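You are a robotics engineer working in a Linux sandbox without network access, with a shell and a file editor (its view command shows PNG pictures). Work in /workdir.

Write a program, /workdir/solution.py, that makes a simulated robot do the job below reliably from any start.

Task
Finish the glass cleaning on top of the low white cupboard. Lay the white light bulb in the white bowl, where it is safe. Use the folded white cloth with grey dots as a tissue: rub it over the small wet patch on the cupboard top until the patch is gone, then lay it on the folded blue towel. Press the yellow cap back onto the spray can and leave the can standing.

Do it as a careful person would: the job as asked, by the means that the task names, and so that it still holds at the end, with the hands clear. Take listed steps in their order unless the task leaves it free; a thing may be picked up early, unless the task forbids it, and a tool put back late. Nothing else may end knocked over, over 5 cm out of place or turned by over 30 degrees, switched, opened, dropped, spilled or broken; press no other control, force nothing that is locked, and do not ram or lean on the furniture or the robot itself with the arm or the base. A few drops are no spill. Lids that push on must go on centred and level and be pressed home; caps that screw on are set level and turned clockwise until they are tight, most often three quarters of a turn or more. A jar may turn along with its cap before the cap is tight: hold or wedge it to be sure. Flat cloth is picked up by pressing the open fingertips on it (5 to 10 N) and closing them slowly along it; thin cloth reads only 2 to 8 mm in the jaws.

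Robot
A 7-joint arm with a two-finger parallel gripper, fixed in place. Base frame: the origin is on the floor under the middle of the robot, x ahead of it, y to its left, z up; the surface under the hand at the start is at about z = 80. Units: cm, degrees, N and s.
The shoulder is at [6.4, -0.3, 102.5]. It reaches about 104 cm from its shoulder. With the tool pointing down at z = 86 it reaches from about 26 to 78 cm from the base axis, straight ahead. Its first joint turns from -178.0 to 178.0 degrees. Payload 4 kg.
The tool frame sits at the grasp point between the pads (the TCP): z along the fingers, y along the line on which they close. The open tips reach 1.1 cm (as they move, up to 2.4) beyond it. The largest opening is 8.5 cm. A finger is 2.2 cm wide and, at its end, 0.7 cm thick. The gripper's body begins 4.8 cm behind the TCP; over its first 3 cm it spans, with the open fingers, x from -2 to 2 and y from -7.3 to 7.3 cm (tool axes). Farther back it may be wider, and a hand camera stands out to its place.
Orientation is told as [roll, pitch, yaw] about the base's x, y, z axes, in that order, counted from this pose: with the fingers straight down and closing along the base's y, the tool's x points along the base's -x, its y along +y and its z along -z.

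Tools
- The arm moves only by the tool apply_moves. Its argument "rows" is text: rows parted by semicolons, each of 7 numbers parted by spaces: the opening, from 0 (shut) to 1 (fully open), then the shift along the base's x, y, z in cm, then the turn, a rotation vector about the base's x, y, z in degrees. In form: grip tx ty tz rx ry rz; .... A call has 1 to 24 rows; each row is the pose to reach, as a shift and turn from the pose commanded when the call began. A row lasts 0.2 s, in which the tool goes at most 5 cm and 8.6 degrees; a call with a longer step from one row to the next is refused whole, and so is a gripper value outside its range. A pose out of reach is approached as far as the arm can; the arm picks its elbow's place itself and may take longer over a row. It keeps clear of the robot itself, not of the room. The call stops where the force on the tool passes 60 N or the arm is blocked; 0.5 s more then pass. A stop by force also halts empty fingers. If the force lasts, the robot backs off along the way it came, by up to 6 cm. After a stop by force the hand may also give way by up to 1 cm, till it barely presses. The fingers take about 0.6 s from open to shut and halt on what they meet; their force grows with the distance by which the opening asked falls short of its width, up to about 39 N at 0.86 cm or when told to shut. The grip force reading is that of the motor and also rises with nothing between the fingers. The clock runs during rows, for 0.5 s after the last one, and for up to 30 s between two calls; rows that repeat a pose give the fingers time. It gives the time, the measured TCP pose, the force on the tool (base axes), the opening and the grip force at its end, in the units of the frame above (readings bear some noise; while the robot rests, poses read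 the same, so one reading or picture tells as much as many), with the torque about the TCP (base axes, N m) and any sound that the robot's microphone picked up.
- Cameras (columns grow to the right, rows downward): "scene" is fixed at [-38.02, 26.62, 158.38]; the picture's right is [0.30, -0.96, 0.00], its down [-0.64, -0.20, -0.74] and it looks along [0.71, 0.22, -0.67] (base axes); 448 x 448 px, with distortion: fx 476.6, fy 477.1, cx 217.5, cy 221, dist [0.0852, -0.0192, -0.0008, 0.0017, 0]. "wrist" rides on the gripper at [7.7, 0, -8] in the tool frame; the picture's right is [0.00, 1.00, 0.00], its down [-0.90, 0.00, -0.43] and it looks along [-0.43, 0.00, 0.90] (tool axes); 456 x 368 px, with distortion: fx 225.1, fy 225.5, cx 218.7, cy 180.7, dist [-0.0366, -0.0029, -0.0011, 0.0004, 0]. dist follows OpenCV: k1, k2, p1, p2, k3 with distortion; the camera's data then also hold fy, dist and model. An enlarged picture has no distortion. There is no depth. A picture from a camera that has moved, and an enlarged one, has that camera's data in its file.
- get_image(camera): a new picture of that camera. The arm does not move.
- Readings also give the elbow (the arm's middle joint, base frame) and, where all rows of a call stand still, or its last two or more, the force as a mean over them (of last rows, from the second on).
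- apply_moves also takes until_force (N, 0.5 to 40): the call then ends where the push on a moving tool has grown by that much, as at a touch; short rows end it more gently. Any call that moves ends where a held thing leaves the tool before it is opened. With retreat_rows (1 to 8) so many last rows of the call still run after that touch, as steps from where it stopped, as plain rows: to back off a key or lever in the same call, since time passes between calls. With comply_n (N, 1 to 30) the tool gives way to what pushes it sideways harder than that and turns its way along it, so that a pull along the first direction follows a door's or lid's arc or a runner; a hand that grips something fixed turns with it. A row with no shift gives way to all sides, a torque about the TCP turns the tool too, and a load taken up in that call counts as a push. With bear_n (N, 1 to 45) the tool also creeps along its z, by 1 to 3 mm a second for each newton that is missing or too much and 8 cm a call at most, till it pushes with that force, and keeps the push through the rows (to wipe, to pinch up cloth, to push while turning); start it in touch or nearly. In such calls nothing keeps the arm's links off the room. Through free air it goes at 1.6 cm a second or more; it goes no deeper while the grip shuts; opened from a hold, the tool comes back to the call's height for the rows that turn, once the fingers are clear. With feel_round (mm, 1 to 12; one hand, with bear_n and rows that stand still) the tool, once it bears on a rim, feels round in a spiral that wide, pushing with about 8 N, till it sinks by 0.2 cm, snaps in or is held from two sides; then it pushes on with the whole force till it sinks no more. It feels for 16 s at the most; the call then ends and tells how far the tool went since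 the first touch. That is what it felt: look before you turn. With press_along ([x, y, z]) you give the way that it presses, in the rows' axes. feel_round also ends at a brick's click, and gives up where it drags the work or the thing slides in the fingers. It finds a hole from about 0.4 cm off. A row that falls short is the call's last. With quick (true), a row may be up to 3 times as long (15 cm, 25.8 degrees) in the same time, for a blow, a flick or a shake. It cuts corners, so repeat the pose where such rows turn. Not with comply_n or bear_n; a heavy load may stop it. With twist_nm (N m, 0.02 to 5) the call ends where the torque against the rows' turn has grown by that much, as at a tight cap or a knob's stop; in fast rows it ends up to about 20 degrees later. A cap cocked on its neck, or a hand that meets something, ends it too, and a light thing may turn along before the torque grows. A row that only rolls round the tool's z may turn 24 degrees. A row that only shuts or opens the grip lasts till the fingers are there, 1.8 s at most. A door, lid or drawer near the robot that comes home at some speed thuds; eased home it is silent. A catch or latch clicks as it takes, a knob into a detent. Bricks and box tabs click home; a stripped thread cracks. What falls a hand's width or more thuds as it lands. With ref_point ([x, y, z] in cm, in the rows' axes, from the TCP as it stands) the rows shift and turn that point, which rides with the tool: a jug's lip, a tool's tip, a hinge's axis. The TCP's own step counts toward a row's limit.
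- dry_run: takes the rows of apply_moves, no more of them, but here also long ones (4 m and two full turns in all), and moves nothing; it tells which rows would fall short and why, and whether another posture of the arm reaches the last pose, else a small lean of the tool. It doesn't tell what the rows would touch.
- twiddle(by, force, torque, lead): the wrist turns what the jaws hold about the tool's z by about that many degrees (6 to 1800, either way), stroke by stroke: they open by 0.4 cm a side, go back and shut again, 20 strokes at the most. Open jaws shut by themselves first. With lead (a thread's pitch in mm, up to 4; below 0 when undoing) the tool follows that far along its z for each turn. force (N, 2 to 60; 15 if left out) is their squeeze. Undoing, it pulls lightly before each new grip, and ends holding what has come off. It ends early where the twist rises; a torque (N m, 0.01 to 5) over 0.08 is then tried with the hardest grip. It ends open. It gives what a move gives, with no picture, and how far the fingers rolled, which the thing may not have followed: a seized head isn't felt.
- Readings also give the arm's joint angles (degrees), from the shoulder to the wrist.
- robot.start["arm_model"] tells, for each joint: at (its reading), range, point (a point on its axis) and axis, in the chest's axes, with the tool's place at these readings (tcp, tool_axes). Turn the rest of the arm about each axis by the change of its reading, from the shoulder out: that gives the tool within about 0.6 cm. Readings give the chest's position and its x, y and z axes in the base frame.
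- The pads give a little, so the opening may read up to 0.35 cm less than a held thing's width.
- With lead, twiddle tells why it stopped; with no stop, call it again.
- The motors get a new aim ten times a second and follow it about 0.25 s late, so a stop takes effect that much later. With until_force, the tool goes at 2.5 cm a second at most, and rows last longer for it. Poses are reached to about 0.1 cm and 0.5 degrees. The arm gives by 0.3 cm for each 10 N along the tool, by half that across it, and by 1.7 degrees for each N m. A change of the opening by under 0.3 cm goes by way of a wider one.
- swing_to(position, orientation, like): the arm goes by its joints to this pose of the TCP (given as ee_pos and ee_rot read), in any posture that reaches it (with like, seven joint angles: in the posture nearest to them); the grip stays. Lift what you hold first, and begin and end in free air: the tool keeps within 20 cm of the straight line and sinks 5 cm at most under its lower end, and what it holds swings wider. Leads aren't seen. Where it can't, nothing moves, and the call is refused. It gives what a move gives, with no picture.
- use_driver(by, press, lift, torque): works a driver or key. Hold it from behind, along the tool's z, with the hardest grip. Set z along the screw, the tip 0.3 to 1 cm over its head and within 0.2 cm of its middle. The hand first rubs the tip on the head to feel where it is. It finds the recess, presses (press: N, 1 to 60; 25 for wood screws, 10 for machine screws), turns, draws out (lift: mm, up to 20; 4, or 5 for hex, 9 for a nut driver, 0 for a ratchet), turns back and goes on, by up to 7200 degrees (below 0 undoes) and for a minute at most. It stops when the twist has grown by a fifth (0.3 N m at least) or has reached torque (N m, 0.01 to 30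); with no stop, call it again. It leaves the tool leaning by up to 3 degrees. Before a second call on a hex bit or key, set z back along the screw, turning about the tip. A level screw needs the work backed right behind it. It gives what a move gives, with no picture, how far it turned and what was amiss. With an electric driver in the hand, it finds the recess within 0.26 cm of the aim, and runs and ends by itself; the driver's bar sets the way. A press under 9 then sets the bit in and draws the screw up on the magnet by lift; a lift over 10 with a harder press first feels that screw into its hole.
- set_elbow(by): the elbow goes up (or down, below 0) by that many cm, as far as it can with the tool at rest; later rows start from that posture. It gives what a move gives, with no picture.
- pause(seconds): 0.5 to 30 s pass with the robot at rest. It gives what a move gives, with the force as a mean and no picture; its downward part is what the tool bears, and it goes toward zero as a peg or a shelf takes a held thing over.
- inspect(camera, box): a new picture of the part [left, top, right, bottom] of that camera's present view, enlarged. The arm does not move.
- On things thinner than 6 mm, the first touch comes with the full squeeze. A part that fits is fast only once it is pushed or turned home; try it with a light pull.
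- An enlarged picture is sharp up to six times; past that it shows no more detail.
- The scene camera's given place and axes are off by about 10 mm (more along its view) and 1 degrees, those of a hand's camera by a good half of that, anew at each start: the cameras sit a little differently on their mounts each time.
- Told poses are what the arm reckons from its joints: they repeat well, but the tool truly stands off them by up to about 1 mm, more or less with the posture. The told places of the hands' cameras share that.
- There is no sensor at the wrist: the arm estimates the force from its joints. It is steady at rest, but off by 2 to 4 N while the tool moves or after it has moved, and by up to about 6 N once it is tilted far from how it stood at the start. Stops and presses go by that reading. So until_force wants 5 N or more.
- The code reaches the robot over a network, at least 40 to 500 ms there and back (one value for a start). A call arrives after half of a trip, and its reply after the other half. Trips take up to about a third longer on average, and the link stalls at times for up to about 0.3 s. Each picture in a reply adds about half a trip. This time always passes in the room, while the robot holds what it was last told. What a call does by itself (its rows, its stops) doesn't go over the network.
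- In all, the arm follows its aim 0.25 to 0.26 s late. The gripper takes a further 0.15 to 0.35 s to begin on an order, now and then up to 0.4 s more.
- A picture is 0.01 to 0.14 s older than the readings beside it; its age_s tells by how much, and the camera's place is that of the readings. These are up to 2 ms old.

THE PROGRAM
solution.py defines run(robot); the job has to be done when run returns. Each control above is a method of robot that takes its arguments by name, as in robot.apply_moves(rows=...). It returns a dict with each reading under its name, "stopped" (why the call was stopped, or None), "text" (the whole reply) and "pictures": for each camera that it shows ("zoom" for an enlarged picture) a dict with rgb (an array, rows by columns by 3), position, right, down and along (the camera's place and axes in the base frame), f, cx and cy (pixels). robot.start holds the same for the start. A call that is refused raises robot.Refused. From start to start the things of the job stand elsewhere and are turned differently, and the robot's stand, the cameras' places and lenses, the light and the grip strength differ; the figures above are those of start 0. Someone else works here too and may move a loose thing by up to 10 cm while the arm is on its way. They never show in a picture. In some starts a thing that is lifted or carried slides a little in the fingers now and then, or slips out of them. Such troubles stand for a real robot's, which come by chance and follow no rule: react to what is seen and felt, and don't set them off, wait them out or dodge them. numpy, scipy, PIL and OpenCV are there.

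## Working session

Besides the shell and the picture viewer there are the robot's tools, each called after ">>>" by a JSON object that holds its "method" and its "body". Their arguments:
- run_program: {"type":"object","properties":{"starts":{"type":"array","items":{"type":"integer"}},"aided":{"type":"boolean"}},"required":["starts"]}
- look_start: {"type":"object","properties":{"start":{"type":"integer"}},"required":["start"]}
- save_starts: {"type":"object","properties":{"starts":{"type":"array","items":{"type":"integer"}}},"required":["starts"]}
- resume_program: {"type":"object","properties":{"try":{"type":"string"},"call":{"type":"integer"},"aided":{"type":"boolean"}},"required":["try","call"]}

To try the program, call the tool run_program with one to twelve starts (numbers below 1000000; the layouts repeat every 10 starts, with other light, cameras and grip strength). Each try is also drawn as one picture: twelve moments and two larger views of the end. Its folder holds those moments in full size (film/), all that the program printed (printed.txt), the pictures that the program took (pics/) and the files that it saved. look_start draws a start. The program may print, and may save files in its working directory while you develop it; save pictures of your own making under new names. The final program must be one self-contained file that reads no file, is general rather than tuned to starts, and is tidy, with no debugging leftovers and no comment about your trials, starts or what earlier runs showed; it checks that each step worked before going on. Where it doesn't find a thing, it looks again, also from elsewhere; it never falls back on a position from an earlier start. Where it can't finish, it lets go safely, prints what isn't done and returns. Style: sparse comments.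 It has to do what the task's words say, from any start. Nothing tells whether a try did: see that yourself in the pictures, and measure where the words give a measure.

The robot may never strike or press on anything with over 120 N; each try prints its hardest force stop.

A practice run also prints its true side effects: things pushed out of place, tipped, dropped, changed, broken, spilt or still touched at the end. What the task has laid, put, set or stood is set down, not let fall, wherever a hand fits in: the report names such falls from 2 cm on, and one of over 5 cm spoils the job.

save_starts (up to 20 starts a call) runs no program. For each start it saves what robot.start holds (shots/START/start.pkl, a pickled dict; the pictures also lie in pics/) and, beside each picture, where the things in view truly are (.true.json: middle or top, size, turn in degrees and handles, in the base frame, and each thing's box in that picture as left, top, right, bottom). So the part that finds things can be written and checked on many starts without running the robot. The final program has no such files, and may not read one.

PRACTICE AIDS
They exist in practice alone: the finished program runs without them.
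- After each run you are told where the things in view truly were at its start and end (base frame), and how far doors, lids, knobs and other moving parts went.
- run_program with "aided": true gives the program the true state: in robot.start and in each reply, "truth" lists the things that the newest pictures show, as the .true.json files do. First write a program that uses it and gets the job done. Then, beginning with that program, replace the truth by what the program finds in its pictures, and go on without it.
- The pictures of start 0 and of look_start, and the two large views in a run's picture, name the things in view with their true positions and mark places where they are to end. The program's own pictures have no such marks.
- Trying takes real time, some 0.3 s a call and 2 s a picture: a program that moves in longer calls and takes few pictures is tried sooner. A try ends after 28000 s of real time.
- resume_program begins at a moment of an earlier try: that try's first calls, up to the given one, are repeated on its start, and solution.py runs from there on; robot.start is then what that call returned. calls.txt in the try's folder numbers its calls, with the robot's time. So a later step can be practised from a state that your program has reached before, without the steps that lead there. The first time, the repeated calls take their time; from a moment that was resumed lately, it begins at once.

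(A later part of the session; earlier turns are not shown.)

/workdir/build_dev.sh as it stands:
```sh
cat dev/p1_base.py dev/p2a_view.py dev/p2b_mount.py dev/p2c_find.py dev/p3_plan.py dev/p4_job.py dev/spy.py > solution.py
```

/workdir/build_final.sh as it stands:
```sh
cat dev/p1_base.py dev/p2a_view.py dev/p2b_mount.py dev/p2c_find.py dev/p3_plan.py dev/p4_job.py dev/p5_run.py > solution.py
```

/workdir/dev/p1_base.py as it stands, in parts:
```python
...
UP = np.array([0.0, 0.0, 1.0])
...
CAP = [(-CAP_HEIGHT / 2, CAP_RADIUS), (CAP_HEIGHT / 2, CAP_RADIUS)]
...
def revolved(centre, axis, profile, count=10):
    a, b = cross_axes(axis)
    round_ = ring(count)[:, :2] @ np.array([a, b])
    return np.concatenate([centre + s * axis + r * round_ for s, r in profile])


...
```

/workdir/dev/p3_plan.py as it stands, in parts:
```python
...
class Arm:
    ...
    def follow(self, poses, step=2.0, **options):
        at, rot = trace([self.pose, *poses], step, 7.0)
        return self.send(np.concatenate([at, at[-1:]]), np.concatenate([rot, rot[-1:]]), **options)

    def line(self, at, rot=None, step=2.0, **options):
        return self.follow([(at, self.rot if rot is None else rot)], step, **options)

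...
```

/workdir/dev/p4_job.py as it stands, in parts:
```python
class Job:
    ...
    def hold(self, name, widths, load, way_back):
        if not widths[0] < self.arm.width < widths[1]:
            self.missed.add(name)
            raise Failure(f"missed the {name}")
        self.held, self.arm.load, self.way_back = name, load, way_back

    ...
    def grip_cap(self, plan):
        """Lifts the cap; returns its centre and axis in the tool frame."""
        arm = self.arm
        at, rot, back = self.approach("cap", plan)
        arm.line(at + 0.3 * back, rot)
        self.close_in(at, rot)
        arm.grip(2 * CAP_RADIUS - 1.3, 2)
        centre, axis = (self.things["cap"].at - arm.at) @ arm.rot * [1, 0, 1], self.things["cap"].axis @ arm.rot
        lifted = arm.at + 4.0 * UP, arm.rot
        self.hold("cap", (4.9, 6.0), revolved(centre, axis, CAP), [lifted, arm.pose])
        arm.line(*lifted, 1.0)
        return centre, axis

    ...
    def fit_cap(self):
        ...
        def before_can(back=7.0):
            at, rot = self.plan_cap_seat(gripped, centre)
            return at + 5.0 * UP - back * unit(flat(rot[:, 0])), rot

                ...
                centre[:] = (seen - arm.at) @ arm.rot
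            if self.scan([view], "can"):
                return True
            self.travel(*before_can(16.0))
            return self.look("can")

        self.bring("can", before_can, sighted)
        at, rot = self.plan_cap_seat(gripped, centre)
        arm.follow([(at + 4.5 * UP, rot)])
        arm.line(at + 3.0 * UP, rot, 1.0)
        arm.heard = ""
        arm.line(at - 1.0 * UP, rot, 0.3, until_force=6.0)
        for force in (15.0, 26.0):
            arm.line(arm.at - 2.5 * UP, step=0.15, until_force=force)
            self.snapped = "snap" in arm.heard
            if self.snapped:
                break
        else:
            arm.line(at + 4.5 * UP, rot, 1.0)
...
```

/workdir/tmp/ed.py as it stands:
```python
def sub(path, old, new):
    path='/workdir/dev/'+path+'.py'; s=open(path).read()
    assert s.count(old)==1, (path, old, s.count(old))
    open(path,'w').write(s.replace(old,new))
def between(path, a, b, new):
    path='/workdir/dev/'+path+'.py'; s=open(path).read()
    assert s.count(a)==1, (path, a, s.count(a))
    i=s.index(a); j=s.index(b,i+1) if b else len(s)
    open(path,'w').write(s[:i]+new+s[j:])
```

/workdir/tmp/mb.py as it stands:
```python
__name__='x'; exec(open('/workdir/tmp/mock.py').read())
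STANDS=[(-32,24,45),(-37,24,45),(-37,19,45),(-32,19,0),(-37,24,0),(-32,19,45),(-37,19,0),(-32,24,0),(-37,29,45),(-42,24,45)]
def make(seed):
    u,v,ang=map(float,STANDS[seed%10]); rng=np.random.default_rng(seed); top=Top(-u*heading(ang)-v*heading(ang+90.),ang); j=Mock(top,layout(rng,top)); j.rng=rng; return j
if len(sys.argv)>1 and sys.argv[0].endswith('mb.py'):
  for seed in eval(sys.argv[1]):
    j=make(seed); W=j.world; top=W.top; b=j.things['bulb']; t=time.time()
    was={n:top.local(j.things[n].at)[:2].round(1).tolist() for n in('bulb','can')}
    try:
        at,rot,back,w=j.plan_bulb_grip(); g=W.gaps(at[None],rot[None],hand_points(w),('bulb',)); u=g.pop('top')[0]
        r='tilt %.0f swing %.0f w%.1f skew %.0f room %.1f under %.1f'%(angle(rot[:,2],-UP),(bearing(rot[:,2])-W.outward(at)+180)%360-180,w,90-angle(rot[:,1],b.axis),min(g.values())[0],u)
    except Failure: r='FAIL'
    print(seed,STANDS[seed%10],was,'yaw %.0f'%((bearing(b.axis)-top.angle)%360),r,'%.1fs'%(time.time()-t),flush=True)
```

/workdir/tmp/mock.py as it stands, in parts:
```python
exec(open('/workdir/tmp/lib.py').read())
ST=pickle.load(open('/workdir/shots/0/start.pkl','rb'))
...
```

```bash
cd /workdir && cat > tmp/e1.py <<'EOF'
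import sys; sys.path.insert(0,'/workdir/tmp')
from ed import *
sub('p4_job', '''        lifted = arm.at + 4.0 * UP, arm.rot
        self.hold("cap", (4.9, 6.0), revolved(centre, axis, CAP), [lifted, arm.pose])
''', '''        lifted = arm.at + 4.0 * UP, arm.rot
        load = np.concatenate([revolved(centre - slide * UP @ arm.rot, axis, CAP) for slide in (0.0, 2.5)])
        self.hold("cap", (4.9, 6.0), load, [lifted, arm.pose])
''')
sub('p4_job', '''        arm.follow([(at + 4.5 * UP, rot)])
        arm.line(at + 3.0 * UP, rot, 1.0)
''', '''        arm.follow([before_can(), (at + 4.5 * UP, rot)])
        arm.line(at + 3.0 * UP, rot, 1.0)
''')
EOF
python tmp/e1.py && cat dev/p2a_view.py dev/p2b_mount.py dev/p2c_find.py
```

```text
def blur(image, sigma):
    return cv2.GaussianBlur(image, (0, 0), sigma)


def dottedness(light, scale):
    """How thickly grey spots on white, a cm wide at this many pixels to the cm, lie round each pixel."""
    smooth = blur(light, 0.4 * scale)
    xx, xy, yy = (cv2.Sobel(smooth, -1, 2 - k, k) * scale ** 2 / 4 for k in range(3))
    hollow = (xx + yy) / 2 - np.hypot((xx - yy) / 2, xy)
    return blur(np.clip(hollow / 0.04 - 0.5, 0, 1) * (ndimage.minimum_filter(light, int(3 * scale)) > 0.4), scale)


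def grain(light):
    """The direction of the edges round each pixel, as the cosine and sine of twice its angle, times its clearness."""
    x, y = cv2.Sobel(light, -1, 1, 0) / 8, cv2.Sobel(light, -1, 0, 1) / 8
    power = x * x + y * y
    power = blur(power, 1.2) + 2.0 * np.median(power) + 1e-5
    return blur(x * x - y * y, 1.2) / power, blur(2 * x * y, 1.2) / power


class View:
    """A picture of the wrist camera, white-balanced and split into the qualities that tell the things apart."""

    def __init__(self, picture, arm):
        self.picture, self.tool, self.width = picture, arm.pose, arm.width
        rgb = blur(picture["rgb"].astype(np.float32), 0.7)
        rgb /= np.median(rgb[rgb[..., 2] >= np.median(rgb[..., 2])], 0) + 1e-3
        light, scale = rgb.mean(2), float(picture["f"] / (picture["position"][2] - TOP_Z))
        real, imaginary = grain(light)
        self.raw = {"light": light, "warm": rgb[..., 0] - rgb[..., 2], "dotted": dottedness(light, scale),
                    "grain": real, "slant": imaginary}
        self.channels = self.raw
        self.remount(np.zeros(6))

    def remount(self, mount):
        """Corrects the camera's place by a shift and a turn about the TCP, both in the tool frame."""
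        at, rot = self.tool
        twist = Rotation.from_rotvec(rot @ mount[3:], degrees=True).as_matrix()
        self.at = at + twist @ (self.picture["position"] - at) + rot @ mount[:3]
        self.axes = np.array([self.picture[side] for side in ("right", "down", "along")]) @ twist.T

    def hide(self, solid, filled=True):
        """Takes what lies within the outline of these points out of sight, or only that outline."""
        mask = np.zeros(self.raw["light"].shape, np.uint8)
        cv2.drawContours(mask, [cv2.convexHull(self.pixels(solid).astype(np.int32))], 0, 1, -1 if filled else 2)
        hidden = cv2.dilate(mask, np.ones((7, 7))) > 0
        self.channels = {name: np.where(hidden, np.float32("nan"), image) for name, image in self.channels.items()}

    def hide_fingers(self):
        for box, side in itertools.product(finger_boxes(self.width), (1, -1)):
            self.hide(self.tool[0] + (grid(*box).T * [1, side, 1]) @ self.tool[1].T)

    def pixels(self, p):
        picture = self.picture
        x, y, z = np.moveaxis(((p - self.at) @ self.axes.T).astype(np.float32), -1, 0)
        x, y = (np.clip(part / np.maximum(z, 0.1), -1.8, 1.8) for part in (x, y))
        k1, k2, p1, p2, k3 = map(float, picture.get("dist", np.zeros(5)))
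        r2 = x * x + y * y
        scale = 1 + r2 * (k1 + r2 * (k2 + r2 * k3)) + 2 * p1 * y + 2 * p2 * x
        return np.stack([picture["cx"] + picture["f"] * (x * scale + p2 * r2),
                         picture["cy"] + picture.get("fy", picture["f"]) * (y * scale + p1 * r2)], -1)

    def sample(self, channel, p):
        """The channel where these points show; NaN where they are out of sight."""
        px = self.pixels(p).astype(np.float32)
        values = cv2.remap(self.channels[channel], px.reshape(-1, px.shape[-2], 2), None, cv2.INTER_LINEAR,
                           borderValue=np.nan)
        return values.reshape(px.shape[:-1])

    def shows(self, p):
        return np.isfinite(self.sample("light", p[None])[0])

    def exceeds(self, channel, points, others, contrast):
        """From -1 to 1: how clearly the channel is higher at the points than at the others."""
        return np.tanh((self.sample(channel, points) - self.sample(channel, others)) / contrast)

    def edge(self, channel, points, offsets, contrast):
        return self.exceeds(channel, points - offsets, points + offsets, contrast)

    def outline(self, points, normals):
        """From -1 to 1: how clearly an edge or a line of any shade runs through the points, across their normals."""
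        across = unit(self.pixels(points + 0.2 * normals) - self.pixels(points))
        x, y = across[..., 0], across[..., 1]
        return self.sample("grain", points) * (x * x - y * y) + self.sample("slant", points) * 2 * x * y


def agreement(evidence, share=0.7):
    """The mean of what is in sight, lessened where that is under the given share."""
    return np.nansum(evidence, -1) / np.maximum(np.isfinite(evidence).sum(-1), share * evidence.shape[-1])


def best_of(score, trials, reach, count=1):
    scores = [score(part, reach) for part in np.array_split(trials, len(trials) // 2000 + 1)]
    return trials[np.argsort(-np.concatenate(scores))[:count]]


def climb(score, guess, spread, reaches, count=100):
    """Raises score(trials, reach) by drawing trials round the best ones, looking ever closer at the edges."""
    rng = np.random.default_rng(0)
    mean, shape = np.array(guess, float), np.diag(np.square(spread))
    for reach in reaches:
        best = best_of(score, np.vstack([mean, rng.multivariate_normal(mean, shape, count)]), reach, count // 8)
        shape = 0.3 * shape + 0.7 * (best - mean).T @ (best - mean) / len(best)
        mean = best.mean(0)
    return mean, score(mean[None], reaches[-1])[0]


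def find_mount(views):
    """How the camera sits on the hand, from the outline of the open fingers, which is the same in all views."""
    view = copy.copy(views[0])
    view.channels = {"light": np.max([other.raw["light"] for other in views], 0)}
    view.remount(np.zeros(6))
    points = np.concatenate([np.linspace(a, b, count) for a, b, _, count in FINGER_EDGES])
    normals = np.concatenate([[normal] * count for _, _, normal, count in FINGER_EDGES])
    points, normals = (np.concatenate([half, half * [1, -1, 1]]) for half in (points, normals))
    at, rot = view.tool

    def score(mounts, reach):
        seen = (points - mounts[:, None, :3]) @ Rotation.from_rotvec(mounts[:, 3:], degrees=True).as_matrix()
        evidence = -view.edge("light", at + seen @ rot.T, reach * normals @ rot.T, 0.7)
        return agreement(evidence, 1.0) - 0.0015 * (mounts[:, 3:] ** 2).sum(1)

    guess, = best_of(score, grid(*[np.arange(-2.0, 2.1, 0.25)] * 3, [0], [0], [0]).T, 0.2)
    return climb(score, guess, [0.2] * 3 + [0.6] * 3, [0.2] * 3 + [0.12] * 4 + [0.08] * 14, 400)[0]


def find_top(views, shoulder):
    """The light top round the blue towel, from its outline. Trials are its angle and the shoulder's u and v."""
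    half = np.array([TOP_DEPTH, TOP_LENGTH, 0.0]) / 2
    outline, normals = rectangle(half, 14)

    def score(trials, reach):
        axes = np.swapaxes(turn(UP, trials[:, 0]), 1, 2)
        points = at_height(shoulder + (outline + half - flat(trials[:, None, [1, 2, 0]])) @ axes, TOP_Z)
        return agreement(np.hstack([view.edge("light", points, reach * normals @ axes, 0.15) for view in views]), 0.5)

    spots = at_height(shoulder + disc(90.0, 2000), TOP_Z)
    blue = np.max([agreement(blue_signs(view, spots[:, None], UP, 0.0)) for view in views], 0)
    towel = spots[np.argmax(blue)] - shoulder
    trials = grid(bearing(towel) + np.arange(-75.0, 76.0, 3.0), np.arange(-45.0, -8.0, 1.5), np.arange(0, 81, 2)).T
    from_middle = (towel @ turn(UP, trials[:, 0]))[:, :2] + trials[:, 1:] - half[:2]
    guesses = best_of(score, trials[(np.abs(from_middle) < half[:2] - 2.0).all(1)], 1.5, 6)
    fits = [climb(score, guess, [1.5, 1.0, 1.5], [1.2] * 3 + [0.8] * 3 + [0.5] * 6) for guess in guesses]
    (turned, u, v), quality = max(fits, key=lambda fit: fit[1])
    return Top(shoulder - u * heading(turned) - v * heading(turned + 90.0), turned), quality * (blue.max() > 0.6)


# Each of the following gives the evidence for a thing at each of several places, turned along the axis beside it.

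def turned_along(points, axis):
    return points[:, :1] * axis + points[:, 1:2] * np.cross(UP, axis)


def ridge(view, points, offsets, contrast):
    return np.mean([view.exceeds("light", points, points + side * offsets, contrast) for side in (1, -1)], 0)


def blue_signs(view, at, axis, reach):
    return np.tanh(-view.sample("warm", at + disc(7.5, 30) + 4.0 * UP) / 0.15)


def towel_signs(view, at, axis, reach):
    outline, normals = (turned_along(part, axis) for part in rectangle([11.0, 8.15], 9))
    return -view.edge("warm", at + outline + 4.0 * UP, (0.3 + reach) * normals, 0.15)


def cap_signs(view, at, axis, reach):
    """The cap shows its far edge at its top and its near edge at its foot."""
    outline = at + 2.72 * ring(24)
    far = ((outline - view.at) * ring(24)).sum(-1, keepdims=True) > 0
    return view.edge("warm", outline + np.where(far, 2.55, -2.55) * UP, (0.1 + reach) * ring(24), 0.2)


def lying_cap_signs(view, at, axis, reach):
    """Its two flanks, and of each end the half of the rim that stands against the top."""
    side = unit(np.cross(axis, at - view.at))
    near, arc = np.cross(axis, side), heading(np.linspace(-70.0, 70.0, 6))
    signs = []
    for way in (1, -1):
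        end = at + way * 2.58 * axis
        facing = np.sign(((view.at - end) * way * axis).sum(-1, keepdims=True))
        rim = end + 2.78 * (arc[:, 1:2] * side - facing * arc[:, :1] * near)
        flank = at + np.linspace(-2.1, 2.1, 6)[:, None] * axis + way * 2.78 * side
        signs += [view.edge("warm", rim, way * (0.1 + reach) * axis, 0.2),
                  view.edge("warm", flank, way * (0.1 + reach) * side, 0.2)]
    return np.concatenate(signs, -1)


def band_signs(view, at, axis, reach):
    """The yellow bands at the can's foot and shoulder, on the side toward the camera."""
    near = heading(bearing(view.at - at) + np.linspace(-80.0, 80.0, 11))
    wall = at + CAN_RADIUS * near
    foot = view.exceeds("warm", wall + 1.2 * UP - 0.3 * reach * near, wall + reach * near, 0.15)
    band = [view.exceeds("warm", wall + 16.1 * UP, wall + 16.1 * UP + side * (0.4 + reach) * (near - UP), 0.15)
            for side in (1, -1)]
    return np.concatenate([foot, np.minimum(*band)], -1)


def valve_signs(view, at, axis, reach):
    """From above: the dark groove between the white nozzle and the bright rim, and the edge of the shoulder."""
    near = heading(bearing(view.at - at) + np.linspace(-90.0, 90.0, 11))
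    groove = at + 1.22 * near + 18.3 * UP
    rim = view.exceeds("light", groove + (0.2 + 0.3 * reach) * near, groove, 0.25)
    nozzle = view.exceeds("light", at + 0.45 * near + 19.3 * UP, groove, 0.25)
    shoulder = view.outline(at + CAN_RADIUS * ring(12) + 16.35 * UP, ring(12))
    return np.concatenate([np.minimum(rim, nozzle), shoulder], -1)


def bowl_signs(view, at, axis, reach):
    """The light rim, and the dark ring round the floor."""
    rim = ridge(view, at + 9.33 * ring(48) + 8.25 * UP, (0.2 + reach) * ring(48), 0.05)
    return np.concatenate([rim, -ridge(view, at + 3.85 * ring(12) + 1.1 * UP, 0.7 * ring(12), 0.05)], -1)


def pattern_signs(view, at, axis, reach):
    return view.sample("dotted", at + disc(7.5, 40) + CLOTH_THICK * UP)


def cloth_signs(view, at, axis, reach):
    """The grey dots, the edges of the upper layer and the lower one, which stands out on one side."""
    at, axis = at + CLOTH_THICK * UP, axis @ turn(UP, 2.7).T
    lattice = 2.77 * grid(np.arange(-2.5, 3.0), np.arange(-2.0, 3.0), [0.0]).T + [-0.15, 1.1, 0.0]
    dots, inward = at + turned_along(lattice, axis), -np.sign(lattice[:, :1]) * axis
    darker = [view.exceeds("light", dots + 1.38 * side, dots, 0.05)
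              for side in (inward, np.cross(UP, axis), np.cross(axis, UP))]
    outline, normals = rectangle([7.7, 7.2], 7)
    outline = np.vstack([outline + [0.05, 0.7, 0.0], np.linspace([-2.0, -7.3, -1.0], [5.5, -8.4, -1.0], 7)])
    edges = view.outline(at + turned_along(outline, axis), turned_along(np.vstack([normals, normals[-7:]]), axis))
    return np.concatenate([np.min(darker, 0), edges], -1)


def glass_edge(view, points, normals, reach):
    """Glass has a thin light rim with a shade outside it."""
    return (view.outline(points, normals) + view.edge("light", points, (0.05 + 0.4 * reach) * normals, 0.05)) / 2


def globe_signs(view, at, axis, reach):
    first, second = cross_axes(unit(at - view.at))
    normals = ring(20)[:, :1] * first + ring(20)[:, 1:2] * second
    return glass_edge(view, at + (GLOBE + 0.13) * normals, normals, reach)


def bulb_signs(view, at, axis, reach):
    """The outline of the glass, and the thread, which is darker than the neck."""
    sight = unit(at - view.at)
    side = unit(np.cross(axis, sight))
    arc = heading(np.linspace(-90.0, 90.0, 15))
    dome = arc[:, :1] * np.cross(sight, side) + arc[:, 1:2] * side
    along = np.tile(np.linspace(-0.8, -4.7, 7), 2)[:, None]
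    flank = np.repeat([1.0, -1.0], 7)[:, None] * side
    neck = at + along * axis + (np.interp(along, *BULB[::-1].T) + 0.17) * flank
    thread = at + np.tile(np.linspace(-6.1, -7.1, 7), 2)[:, None] * axis + 0.95 * flank
    return np.concatenate([glass_edge(view, at + (GLOBE + 0.13) * dome + 0.2 * arc[:, :1] ** 2 * axis, dome, reach),
                           glass_edge(view, neck, flank - 0.25 * axis, reach),
                           (view.exceeds("light", thread + 2.3 * axis, thread, 0.1)
                            + view.outline(thread + 0.35 * flank, flank)) / 2], -1)


def wet_signs(view, at, axis, reach):
    """Water makes the top darker and bluer."""
    inner, outer = at + 1.6 * ring(16), at + 4.0 * ring(16)
    return np.minimum(view.exceeds("warm", outer, inner, 0.02), view.exceeds("light", outer, inner, 0.08))


# A rough test goes first for things that have a front. Share: how much of the thing has to be in sight.
Finder = namedtuple("Finder", "name signs rough step share least")
FINDERS = [Finder("cap", cap_signs, None, 0.6, 0.8, 0.6),
           Finder("can", band_signs, None, 0.5, 0.65, 0.55),
           Finder("bowl", bowl_signs, None, 0.5, 0.6, 0.36),
           Finder("bulb", bulb_signs, globe_signs, 0.4, 1.0, 0.62),
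           Finder("cloth", cloth_signs, pattern_signs, 0.6, 0.85, 0.34),
           Finder("towel", towel_signs, blue_signs, 1.5, 0.8, 0.6),
           Finder("patch", wet_signs, None, 0.6, 0.9, 0.7)]
VALVE = Finder("can", valve_signs, None, 0.2, 1.0, 0.55)
CRUMPLED_CLOTH = Finder("cloth", cloth_signs, pattern_signs, 0.6, 0.85, 0.19)
TOWEL_CORNER = Finder("towel", towel_signs, None, 0.8, 0.35, 0.55)


def hull(name, thing):
    """Points round a thing, within whose outline it hides what is behind it."""
    if name in ("towel", "cloth"):
        half, height = (TOWEL_HALF - 0.5, 4.5) if name == "towel" else ([7.6, 7.6], CLOTH_THICK)
        foot = thing.at + turned_along(rectangle(half, 3)[0], thing.axis)
        return np.concatenate([foot, foot + height * UP])
    profile = {"cap": CAP, "bulb": BULB, "bowl": [(8.25, 9.33)],
               "can": [(0.0, CAN_RADIUS), (CAN_SEAT, CAN_RADIUS), (CAN_HEIGHT, 1.0)]}[name]
    return revolved(thing.at, thing.axis if name in ("cap", "bulb") else UP, profile, 24)


def locate(view, world, finder, near=None, within=14.0):
    """Where the view best agrees with a thing, anywhere on the top or near where it was; and how well it does."""
    def score(trials, reach, signs=finder.signs):
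        at, axis = world.resting(finder.name, trials)
        return agreement(signs(view, at[:, None], axis[:, None], reach), finder.share)

    step = finder.step
    trials = world.top.place(*grid(np.arange(1.0, TOP_DEPTH - 1.0, step), np.arange(1.0, TOP_LENGTH - 1.0, step)), 0.0)
    if near:
        trials = at_height(trials[norm(trials - flat(near.at)) < within], bearing(near.axis))
    if finder.rough:
        spots = best_of(lambda trials, reach: score(trials, reach, finder.rough), trials, step, 250)
        trials = (spots[:, None] + np.outer(np.arange(0.0, 360.0, 6.0), UP)).reshape(-1, 3)
    spread = np.array([step, step, 6.0 if finder.rough else 0.0]) / 2
    jitter = spread * np.random.default_rng(0).uniform(-1, 1, (12, 3))
    trials = (best_of(score, trials, step, 100)[:, None] + jitter).reshape(-1, 3)
    trial, quality = climb(score, best_of(score, trials, 0.7 * step)[0], spread, step * np.linspace(0.7, 0.3, 7))
    at, axis = world.resting(finder.name, trial[None])
    return Thing(at[0], axis[0]), quality


def locate_lying_cap(views, near, bearings):
    """The cap on its side, near this place and one of these bearings; and how well the views agree with that."""
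    def score(trials, reach):
        at, axis = at_height(trials, near[2] + 0.2)[:, None], heading(trials[:, 2])[:, None]
        return agreement(np.hstack([lying_cap_signs(view, at, axis, reach) for view in views]))

    shifts = grid(*[np.arange(-1.2, 1.3, 0.3)] * 2, [-10.0, 0.0, 10.0]).T
    guesses = [best_of(score, at_height(near, turned) + shifts, 0.15)[0] for turned in bearings]
    fits = [climb(score, guess, [0.2, 0.2, 4.0], np.linspace(0.15, 0.0, 7)) for guess in guesses]
    trial, quality = max(fits, key=lambda fit: fit[1])
    return Thing(at_height(trial, near[2] + 0.2), heading(trial[2])), quality


def cap_posture(view, cap):
    """The cap as it stands or lies under the camera. Its axis points to its closed end; lying, it keeps its sense."""
    lying, quality = locate_lying_cap([view], cap.at, bearing(cap.axis) + np.arange(-75.0, 91.0, 15.0))
    if quality > agreement(cap_signs(view, cap.at, UP, 0.0)):
        return lying
    face = view.sample("light", cap.at + CAP_HEIGHT / 2 * UP + disc(2.2, 60))
    around = view.sample("light", at_height(cap.at, TOP_Z) + 4.5 * ring(24))
    return Thing(cap.at, -UP if np.nanpercentile(face, 15) < 0.43 * np.nanmedian(around) else UP)


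def locate_held_cap(view, guess):
    """The centre of the level cap between the fingers, from the size and place of its outline."""
    def score(centres, reach):
        return agreement(cap_signs(view, centres[:, None], UP, reach - 0.1), 1.0)

    return climb(score, guess, [0.4, 0.4, 0.4], [0.8, 0.6, 0.5, 0.4, 0.3, 0.2] + [0.12] * 6)


def wettest(view, patch):
    """The spot round the patch that is the bluest against the dry top, and by how much; NaN if it is out of sight."""
    spots = patch.at + disc(4.5, 150)
    dry = np.nanmedian(view.sample("warm", patch.at + 5.5 * ring(40)))
    tint = dry - view.sample("warm", spots[:, None] + disc(0.5, 12)).mean(1)
    tint[np.isnan(tint) & (norm(spots - patch.at) > 3.0)] = 0.0
    return Thing(spots[np.argmax(tint)]), tint.max()
```

```bash
cd /workdir && cat tmp/me.py; sed -n 1,200p tmp/mock.py
```

```text
exec(open('/workdir/tmp/mb.py').read())
for seed in eval(sys.argv[1]): trial(*map(float,STANDS[seed%10]),seed)
exec(open('/workdir/tmp/lib.py').read())
ST=pickle.load(open('/workdir/shots/0/start.pkl','rb'))
class MArm(Arm):
    def send(s,at,rot,openings=None,**o):
        if openings is not None: s.opening=float(openings[-1])
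        if 'bear_n' in o: at=at_height(at,s.at[2])
        sp=s.job.world.spare(at,rot).min()
        if sp<s.job.least[0]: s.job.least=(sp,sys._getframe(2).f_code.co_name+'/'+sys._getframe(3).f_code.co_name)
        fr=[]; f=sys._getframe(1)
        while f and len(fr)<7: fr.append(f.f_code.co_name); f=f.f_back
        who=[n for n in fr if n not in('line','follow','stay','grip','close_in','lower','let_go')][0]
        shape=hand_points(max(s.opening*OPEN,s.job.wid) if s.load is None else 5.7 if s.job.held!='cloth' else 2.0)
        for what,sh in (('hand',shape),('load',s.load)):
            if sh is None: continue
            for n,g in s.job.world.gaps(at,rot,sh,(s.job.held,)).items():
                k=(who,what,n); s.job.close[k]=min(s.job.close.get(k,9),g.min())
        s.at,s.rot=at[-1].copy(),rot[-1].copy(); s.width=max(s.opening*OPEN,s.job.wid); s.heard='snap'; return ''
    def swing(s,at,rot,like):
        if s.job.world.spare(at[None],rot[None])[0]<-3: raise KeyError()
        s.at,s.rot=at,rot
    def raise_elbow(s): pass
    def wound_up(s): return False
class Mock(Job):
    def __init__(s,top,things):
        Job.__init__(s,NS(start=ST,Refused=KeyError)); s.arm=MArm(s.robot); s.arm.job=s; s.least=(9,''); s.wid=0
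        s.world.top=top; s.things.update(things); s.notes=[]; s.drags=0; s.close={}
    def view(s): return None
    def scan(s,*a,**k): return True
    def hold(s,name,widths,load,way_back): s.held,s.arm.load,s.way_back=name,load,way_back
    def lower(s,at,rot): s.arm.line(at,rot)
    def bring(s,name,stand_off,sighted): s.travel(*stand_off())
    def still_wet(s,patch): s.go_above(patch.at,28.0)
    def stand_cap(s): s.find('cap')
    def drag_cloth(s,goal,spin=0.0):
        b=s.things['cloth']; Job.drag_cloth(s,goal,spin); a=s.things['cloth']; s.drags+=1
        s.things['cloth']=Thing(b.at+s.rng.uniform(0.7,1.0)*(a.at-b.at),turn(UP,s.rng.normal(0,6))@a.axis)
def layout(rng,top):
    T={'bowl':Thing(top.place(33.2,15.)),'towel':Thing(top.place(11.9,21.),heading(top.angle+90.)),'cap':Thing(top.place(32.9,36,82.6)),'patch':Thing(top.place(14.7,66.))}
    def put(n,make,pts,gap):
        while True:
            t=make(); p=pts(t)
            if top.margin(p).min()>0.5 and min(distance_to(m,o,p).min() for m,o in T.items() if m!='patch')>gap and norm(flat(p-T['patch'].at)).min()>3: T[n]=t; return
    put('can',lambda:Thing(top.place(rng.uniform(26,38),rng.uniform(43,55.5))),lambda t:t.at+UP+2.8*ring(12),2.0)
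    put('cloth',lambda:Thing(top.place(rng.uniform(10,17.5),rng.uniform(41.5,50.5)),heading(rng.uniform(0,360))),lambda t:hull('cloth',t),1.0)
    def bulb():
        while True:
            h=heading(rng.uniform(0,360)); c=top.place(rng.uniform(20,40),rng.uniform(51,77),82.9)
            if norm(flat(c-T['can'].at))>10: return Thing(c+2.15*h,h*0.97+0.24*UP)
    put('bulb',bulb,lambda t:revolved(t.at,t.axis,BULB),1.5)
    return T
FINE='lay_cloth/hand/towel grip_cap/hand/top travel/load/bowl lay_cloth/load/bowl stow_bulb/hand/bulb stow_bulb/hand/top stow_bulb/load/top stow_bulb/load/bowl press_cloth/hand/cloth take_cloth/hand/cloth take_cloth/load/top lay_cloth/load/towel lay_cloth/load/top lay_cloth/hand/cloth grip_cap/hand/cap grip_cap/load/top fit_cap/load/can fit_cap/hand/cap fit_cap/hand/can shift_can/hand/can shift_can/load/top take_cloth/load/handles'.split()
def trial(u,v,ang,seed):
    rng=np.random.default_rng(seed); top=Top(-u*heading(ang)-v*heading(ang+90.),ang); j=Mock(top,layout(rng,top)); j.rng=rng; out=[]
    was={n:top.local(j.things[n].at)[:2].round().tolist() for n in('bulb','can','cloth')}
    j.look_out(j.world.outward(top.place(20.,35.)))
    for step in (j.survey,j.stow_bulb,j.wipe,j.lay_cloth,j.fit_cap):
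        try:
            for _ in range(3):
                step()
                if step!=j.stow_bulb or j.bulb_stowed(): break
                j.notes.append('can shifted')
        except Failure as e:
            import traceback; out.append(step.__name__+':'+'/'.join(f.name for f in traceback.extract_tb(sys.exc_info()[2])[2:]))
            j.held=j.arm.load=None; j.arm.at=at_height(j.arm.at,HIGH)
            if step==j.stow_bulb: j.things['bulb']=Thing(j.things['bowl'].at+4*UP,heading(0.))
            if step==j.lay_cloth: j.things['cloth']=Thing(j.things['towel'].at+5.6*UP,heading(0.))
    print(u,v,ang,seed,'drags',j.drags,'spare %.1f %s'%j.least,('FAIL '+' '.join(out)+' '+str(was)) if out else 'ok',*j.notes,{'/'.join(k):round(float(g),1) for k,g in j.close.items() if g<0.5 and '/'.join(k) not in FINE},flush=True)
    return j
if __name__=='__main__':
    US,VS,AS,SEEDS=[eval(a) for a in sys.argv[1:5]]
    for ang in AS:
        for u in US:
            for v in VS:
                for seed in SEEDS: trial(float(u),float(v),float(ang),seed+(0 if len(sys.argv)>5 else 1000*(abs(u)+v+abs(ang))))
```

```bash
cd /workdir && sh build_dev.sh && head -c 1500 tmp/lib.py; echo; cat tmp/mb.py | head -20; export OMP_NUM_THREADS=1; (timeout 500 python tmp/me.py "range(0,20)" > tmp/me_a.txt 2>&1 &); timeout 500 python tmp/me.py "range(20,40)" > tmp/me_b.txt 2>&1; sleep 5; cat tmp/me_a.txt tmp/me_b.txt
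```

```text
import pickle,sys,glob,time,os,json
from types import SimpleNamespace as NS
sys.path.insert(0,'/workdir/tmp'); from mont import mont
for f in ['p1_base','p2a_view','p2b_mount','p2c_find','p3_plan','p4_job']: exec(open(f'/workdir/dev/{f}.py').read())
np.set_printoptions(linewidth=200,suppress=True,precision=2)
_s=open('/workdir/dev/spy.py').read(); exec(_s[_s.index('def true_thing'):_s.index('SPY=')])
def arm_of(l): return NS(pose=(np.array(l['pos']),Rotation.from_euler('xyz',l['ee_rot'],degrees=True).as_matrix()@TOOL_DOWN),width=l['w'])
def load(run):
    D=pickle.load(open(glob.glob(f'/workdir/runs/{run}*/log.pkl')[0],'rb')); W=World(D['start']); W.top=Top(*D['top']); D['W']=W
    for l in D['log']: l['things']={n:true_thing(n,t) for n,t in l['tr'].items()}
    return D
def view_of(D,i,fingers=True):
    l=D['log'][i]; v=View(l['pic'],arm_of(l)); v.remount(D['mount'])
    if fingers: v.hide_fingers()
    return v
def bgr(v,gain=1.3): return np.clip(v.picture['rgb'][:,:,::-1]*gain,0,255).astype(np.uint8).copy()
def dots(im,v,p,col=(0,0,255),S=1):
    for x,y in v.pixels(np.reshape(p,(-1,3))): cv2.circle(im,(int(round(((x+.5)*S-.5)*16)),int(round(((y+.5)*S-.5)*16))),14,col,-1,cv2.LINE_AA,4)

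__name__='x'; exec(open('/workdir/tmp/mock.py').read())
STANDS=[(-32,24,45),(-37,24,45),(-37,19,45),(-32,19,0),(-37,24,0),(-32,19,45),(-37,19,0),(-32,24,0),(-37,29,45),(-42,24,45)]
def make(seed):
    u,v,ang=map(float,STANDS[seed%10]); rng=np.random.default_rng(seed); top=Top(-u*heading(ang)-v*heading(ang+90.),ang); j=Mock(top,layout(rng,top)); j.rng=rng; return j
if len(sys.argv)>1 and sys.argv[0].endswith('mb.py'):
  for seed in eval(sys.argv[1]):
    j=make(seed); W=j.world; top=W.top; b=j.things['bulb']; t=time.time()
    was={n:top.local(j.things[n].at)[:2].round(1).tolist() for n in('bulb','can')}
    try:
        at,rot,back,w=j.plan_bulb_grip(); g=W.gaps(at[None],rot[None],hand_points(w),('bulb',)); u=g.pop('top')[0]
        r='tilt %.0f swing %.0f w%.1f skew %.0f room %.1f under %.1f'%(angle(rot[:,2],-UP),(bearing(rot[:,2])-W.outward(at)+180)%360-180,w,90-angle(rot[:,1],b.axis),min(g.values())[0],u)
    except Failure: r='FAIL'
    print(seed,STANDS[seed%10],was,'yaw %.0f'%((bearing(b.axis)-top.angle)%360),r,'%.1fs'%(time.time()-t),flush=True)
-32.0 24.0 45.0 0 drags 5 spare -2.1 line/swing ok {}
-37.0 24.0 45.0 1 drags 5 spare -3.2 line/swing ok {}
-37.0 19.0 45.0 2 drags 4 spare -3.0 line/swing ok {}
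-32.0 19.0 0.0 3 drags 5 spare -3.6 line/swing ok {}
-37.0 24.0 0.0 4 drags 5 spare -3.2 line/swing ok {}
-32.0 19.0 45.0 5 drags 5 spare -2.6 line/swing ok {}
-37.0 19.0 0.0 6 drags 6 spare -2.4 line/swing ok {}
-32.0 24.0 0.0 7 drags 5 spare -2.7 line/swing ok {}
-37.0 29.0 45.0 8 drags 5 spare -1.8 line/swing ok {}
-42.0 24.0 45.0 9 drags 4 spare -2.1 line/swing ok {}
-32.0 24.0 45.0 10 drags 5 spare -2.3 line/swing ok {}
-37.0 24.0 45.0 11 drags 3 spare -2.1 line/swing ok {'stow_bulb/load/wall': 0.4}
-37.0 19.0 45.0 12 drags 5 spare -2.8 line/swing ok {}
-32.0 19.0 0.0 13 drags 6 spare -2.2 line/swing ok {}
-37.0 24.0 0.0 14 drags 4 spare -1.6 line/swing ok {}
-32.0 19.0 45.0 15 drags 5 spare -2.6 line/swing ok {}
-37.0 19.0 0.0 16 drags 5 spare -2.4 line/swing ok {}
-32.0 24.0 0.0 17 drags 6 spare -2.7 line/swing ok {}
-37.0 29.0 45.0 18 drags 5 spare -1.6 line/swing ok {}
-42.0 24.0 45.0 19 drags 3 spare -1.1 line/swing ok {}
-32.0 24.0 45.0 20 drags 5 spare -2.1 line/swing ok {}
-37.0 24.0 45.0 21 drags 5 spare -1.8 line/swing ok {}
-37.0 19.0 45.0 22 drags 5 spare -2.8 line/swing ok {}
-32.0 19.0 0.0 23 drags 6 spare -3.4 line/swing ok {}
-37.0 24.0 0.0 24 drags 4 spare -1.6 line/swing ok {}
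-32.0 19.0 45.0 25 drags 4 spare -2.6 line/swing ok {}
-37.0 19.0 0.0 26 drags 5 spare -1.7 line/swing ok {}
-32.0 24.0 0.0 27 drags 5 spare -2.7 line/swing ok {}
-37.0 29.0 45.0 28 drags 5 spare -1.6 line/swing ok {}
-42.0 24.0 45.0 29 drags 4 spare -0.9 line/swing ok {}
-32.0 24.0 45.0 30 drags 4 spare -1.8 line/swing ok {'press_cloth/hand/can': 0.1}
-37.0 24.0 45.0 31 drags 5 spare -2.1 line/swing ok {}
-37.0 19.0 45.0 32 drags 6 spare -2.8 line/swing ok {}
-32.0 19.0 0.0 33 drags 6 spare -2.2 line/swing ok {}
-37.0 24.0 0.0 34 drags 4 spare -3.0 line/swing ok {}
-32.0 19.0 45.0 35 drags 3 spare -3.2 line/swing ok {}
-37.0 19.0 0.0 36 drags 5 spare -1.9 line/swing ok {}
-32.0 24.0 0.0 37 drags 5 spare -2.4 line/swing ok {}
-37.0 29.0 45.0 38 drags 4 spare -1.4 line/swing ok {}
-42.0 24.0 45.0 39 drags 5 spare -1.1 line/swing ok {}
```

```bash
cd /workdir && rm -rf dev_bak4 && cp -r dev dev_bak4 && sh build_final.sh && python - <<'EOF'
import re,ast,collections
s=open('solution.py').read()
print(len(s.splitlines()),'lines; longest',max(map(len,s.splitlines())))
names=collections.Counter(re.findall(r'[A-Za-z_]\w*',s))
t=ast.parse(s)
for n in ast.walk(t):
    if isinstance(n,(ast.FunctionDef,ast.ClassDef)) and names[n.name]<2: print('unused def',n.name)
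    if isinstance(n,ast.Name) and isinstance(n.ctx,ast.Store) and names[n.id]<2: print('unused name',n.id)
    if isinstance(n,ast.Attribute) and isinstance(n.ctx,ast.Store) and names[n.attr]<2: print('unused attr',n.attr)
    if isinstance(n,(ast.Import,ast.ImportFrom)):
        for a in n.names:
            if names[(a.asname or a.name)]<2: print('unused import',a.name)
print(re.findall(r'.*(?:open\(|pickle|truth|debug|print).*',s))
EOF
tail -8 solution.py
```

```text
1570 lines; longest 120
['                print(f"{step.__name__}: {trouble}")', '        print("; ".join(f"NOT DONE: {what}" for _, done, what in steps if not done()) or "done")']
                self.survey()
            if all(done() for _, done, _ in steps):
                break
        print("; ".join(f"NOT DONE: {what}" for _, done, what in steps if not done()) or "done")


def run(robot):
    Job(robot).run()
```

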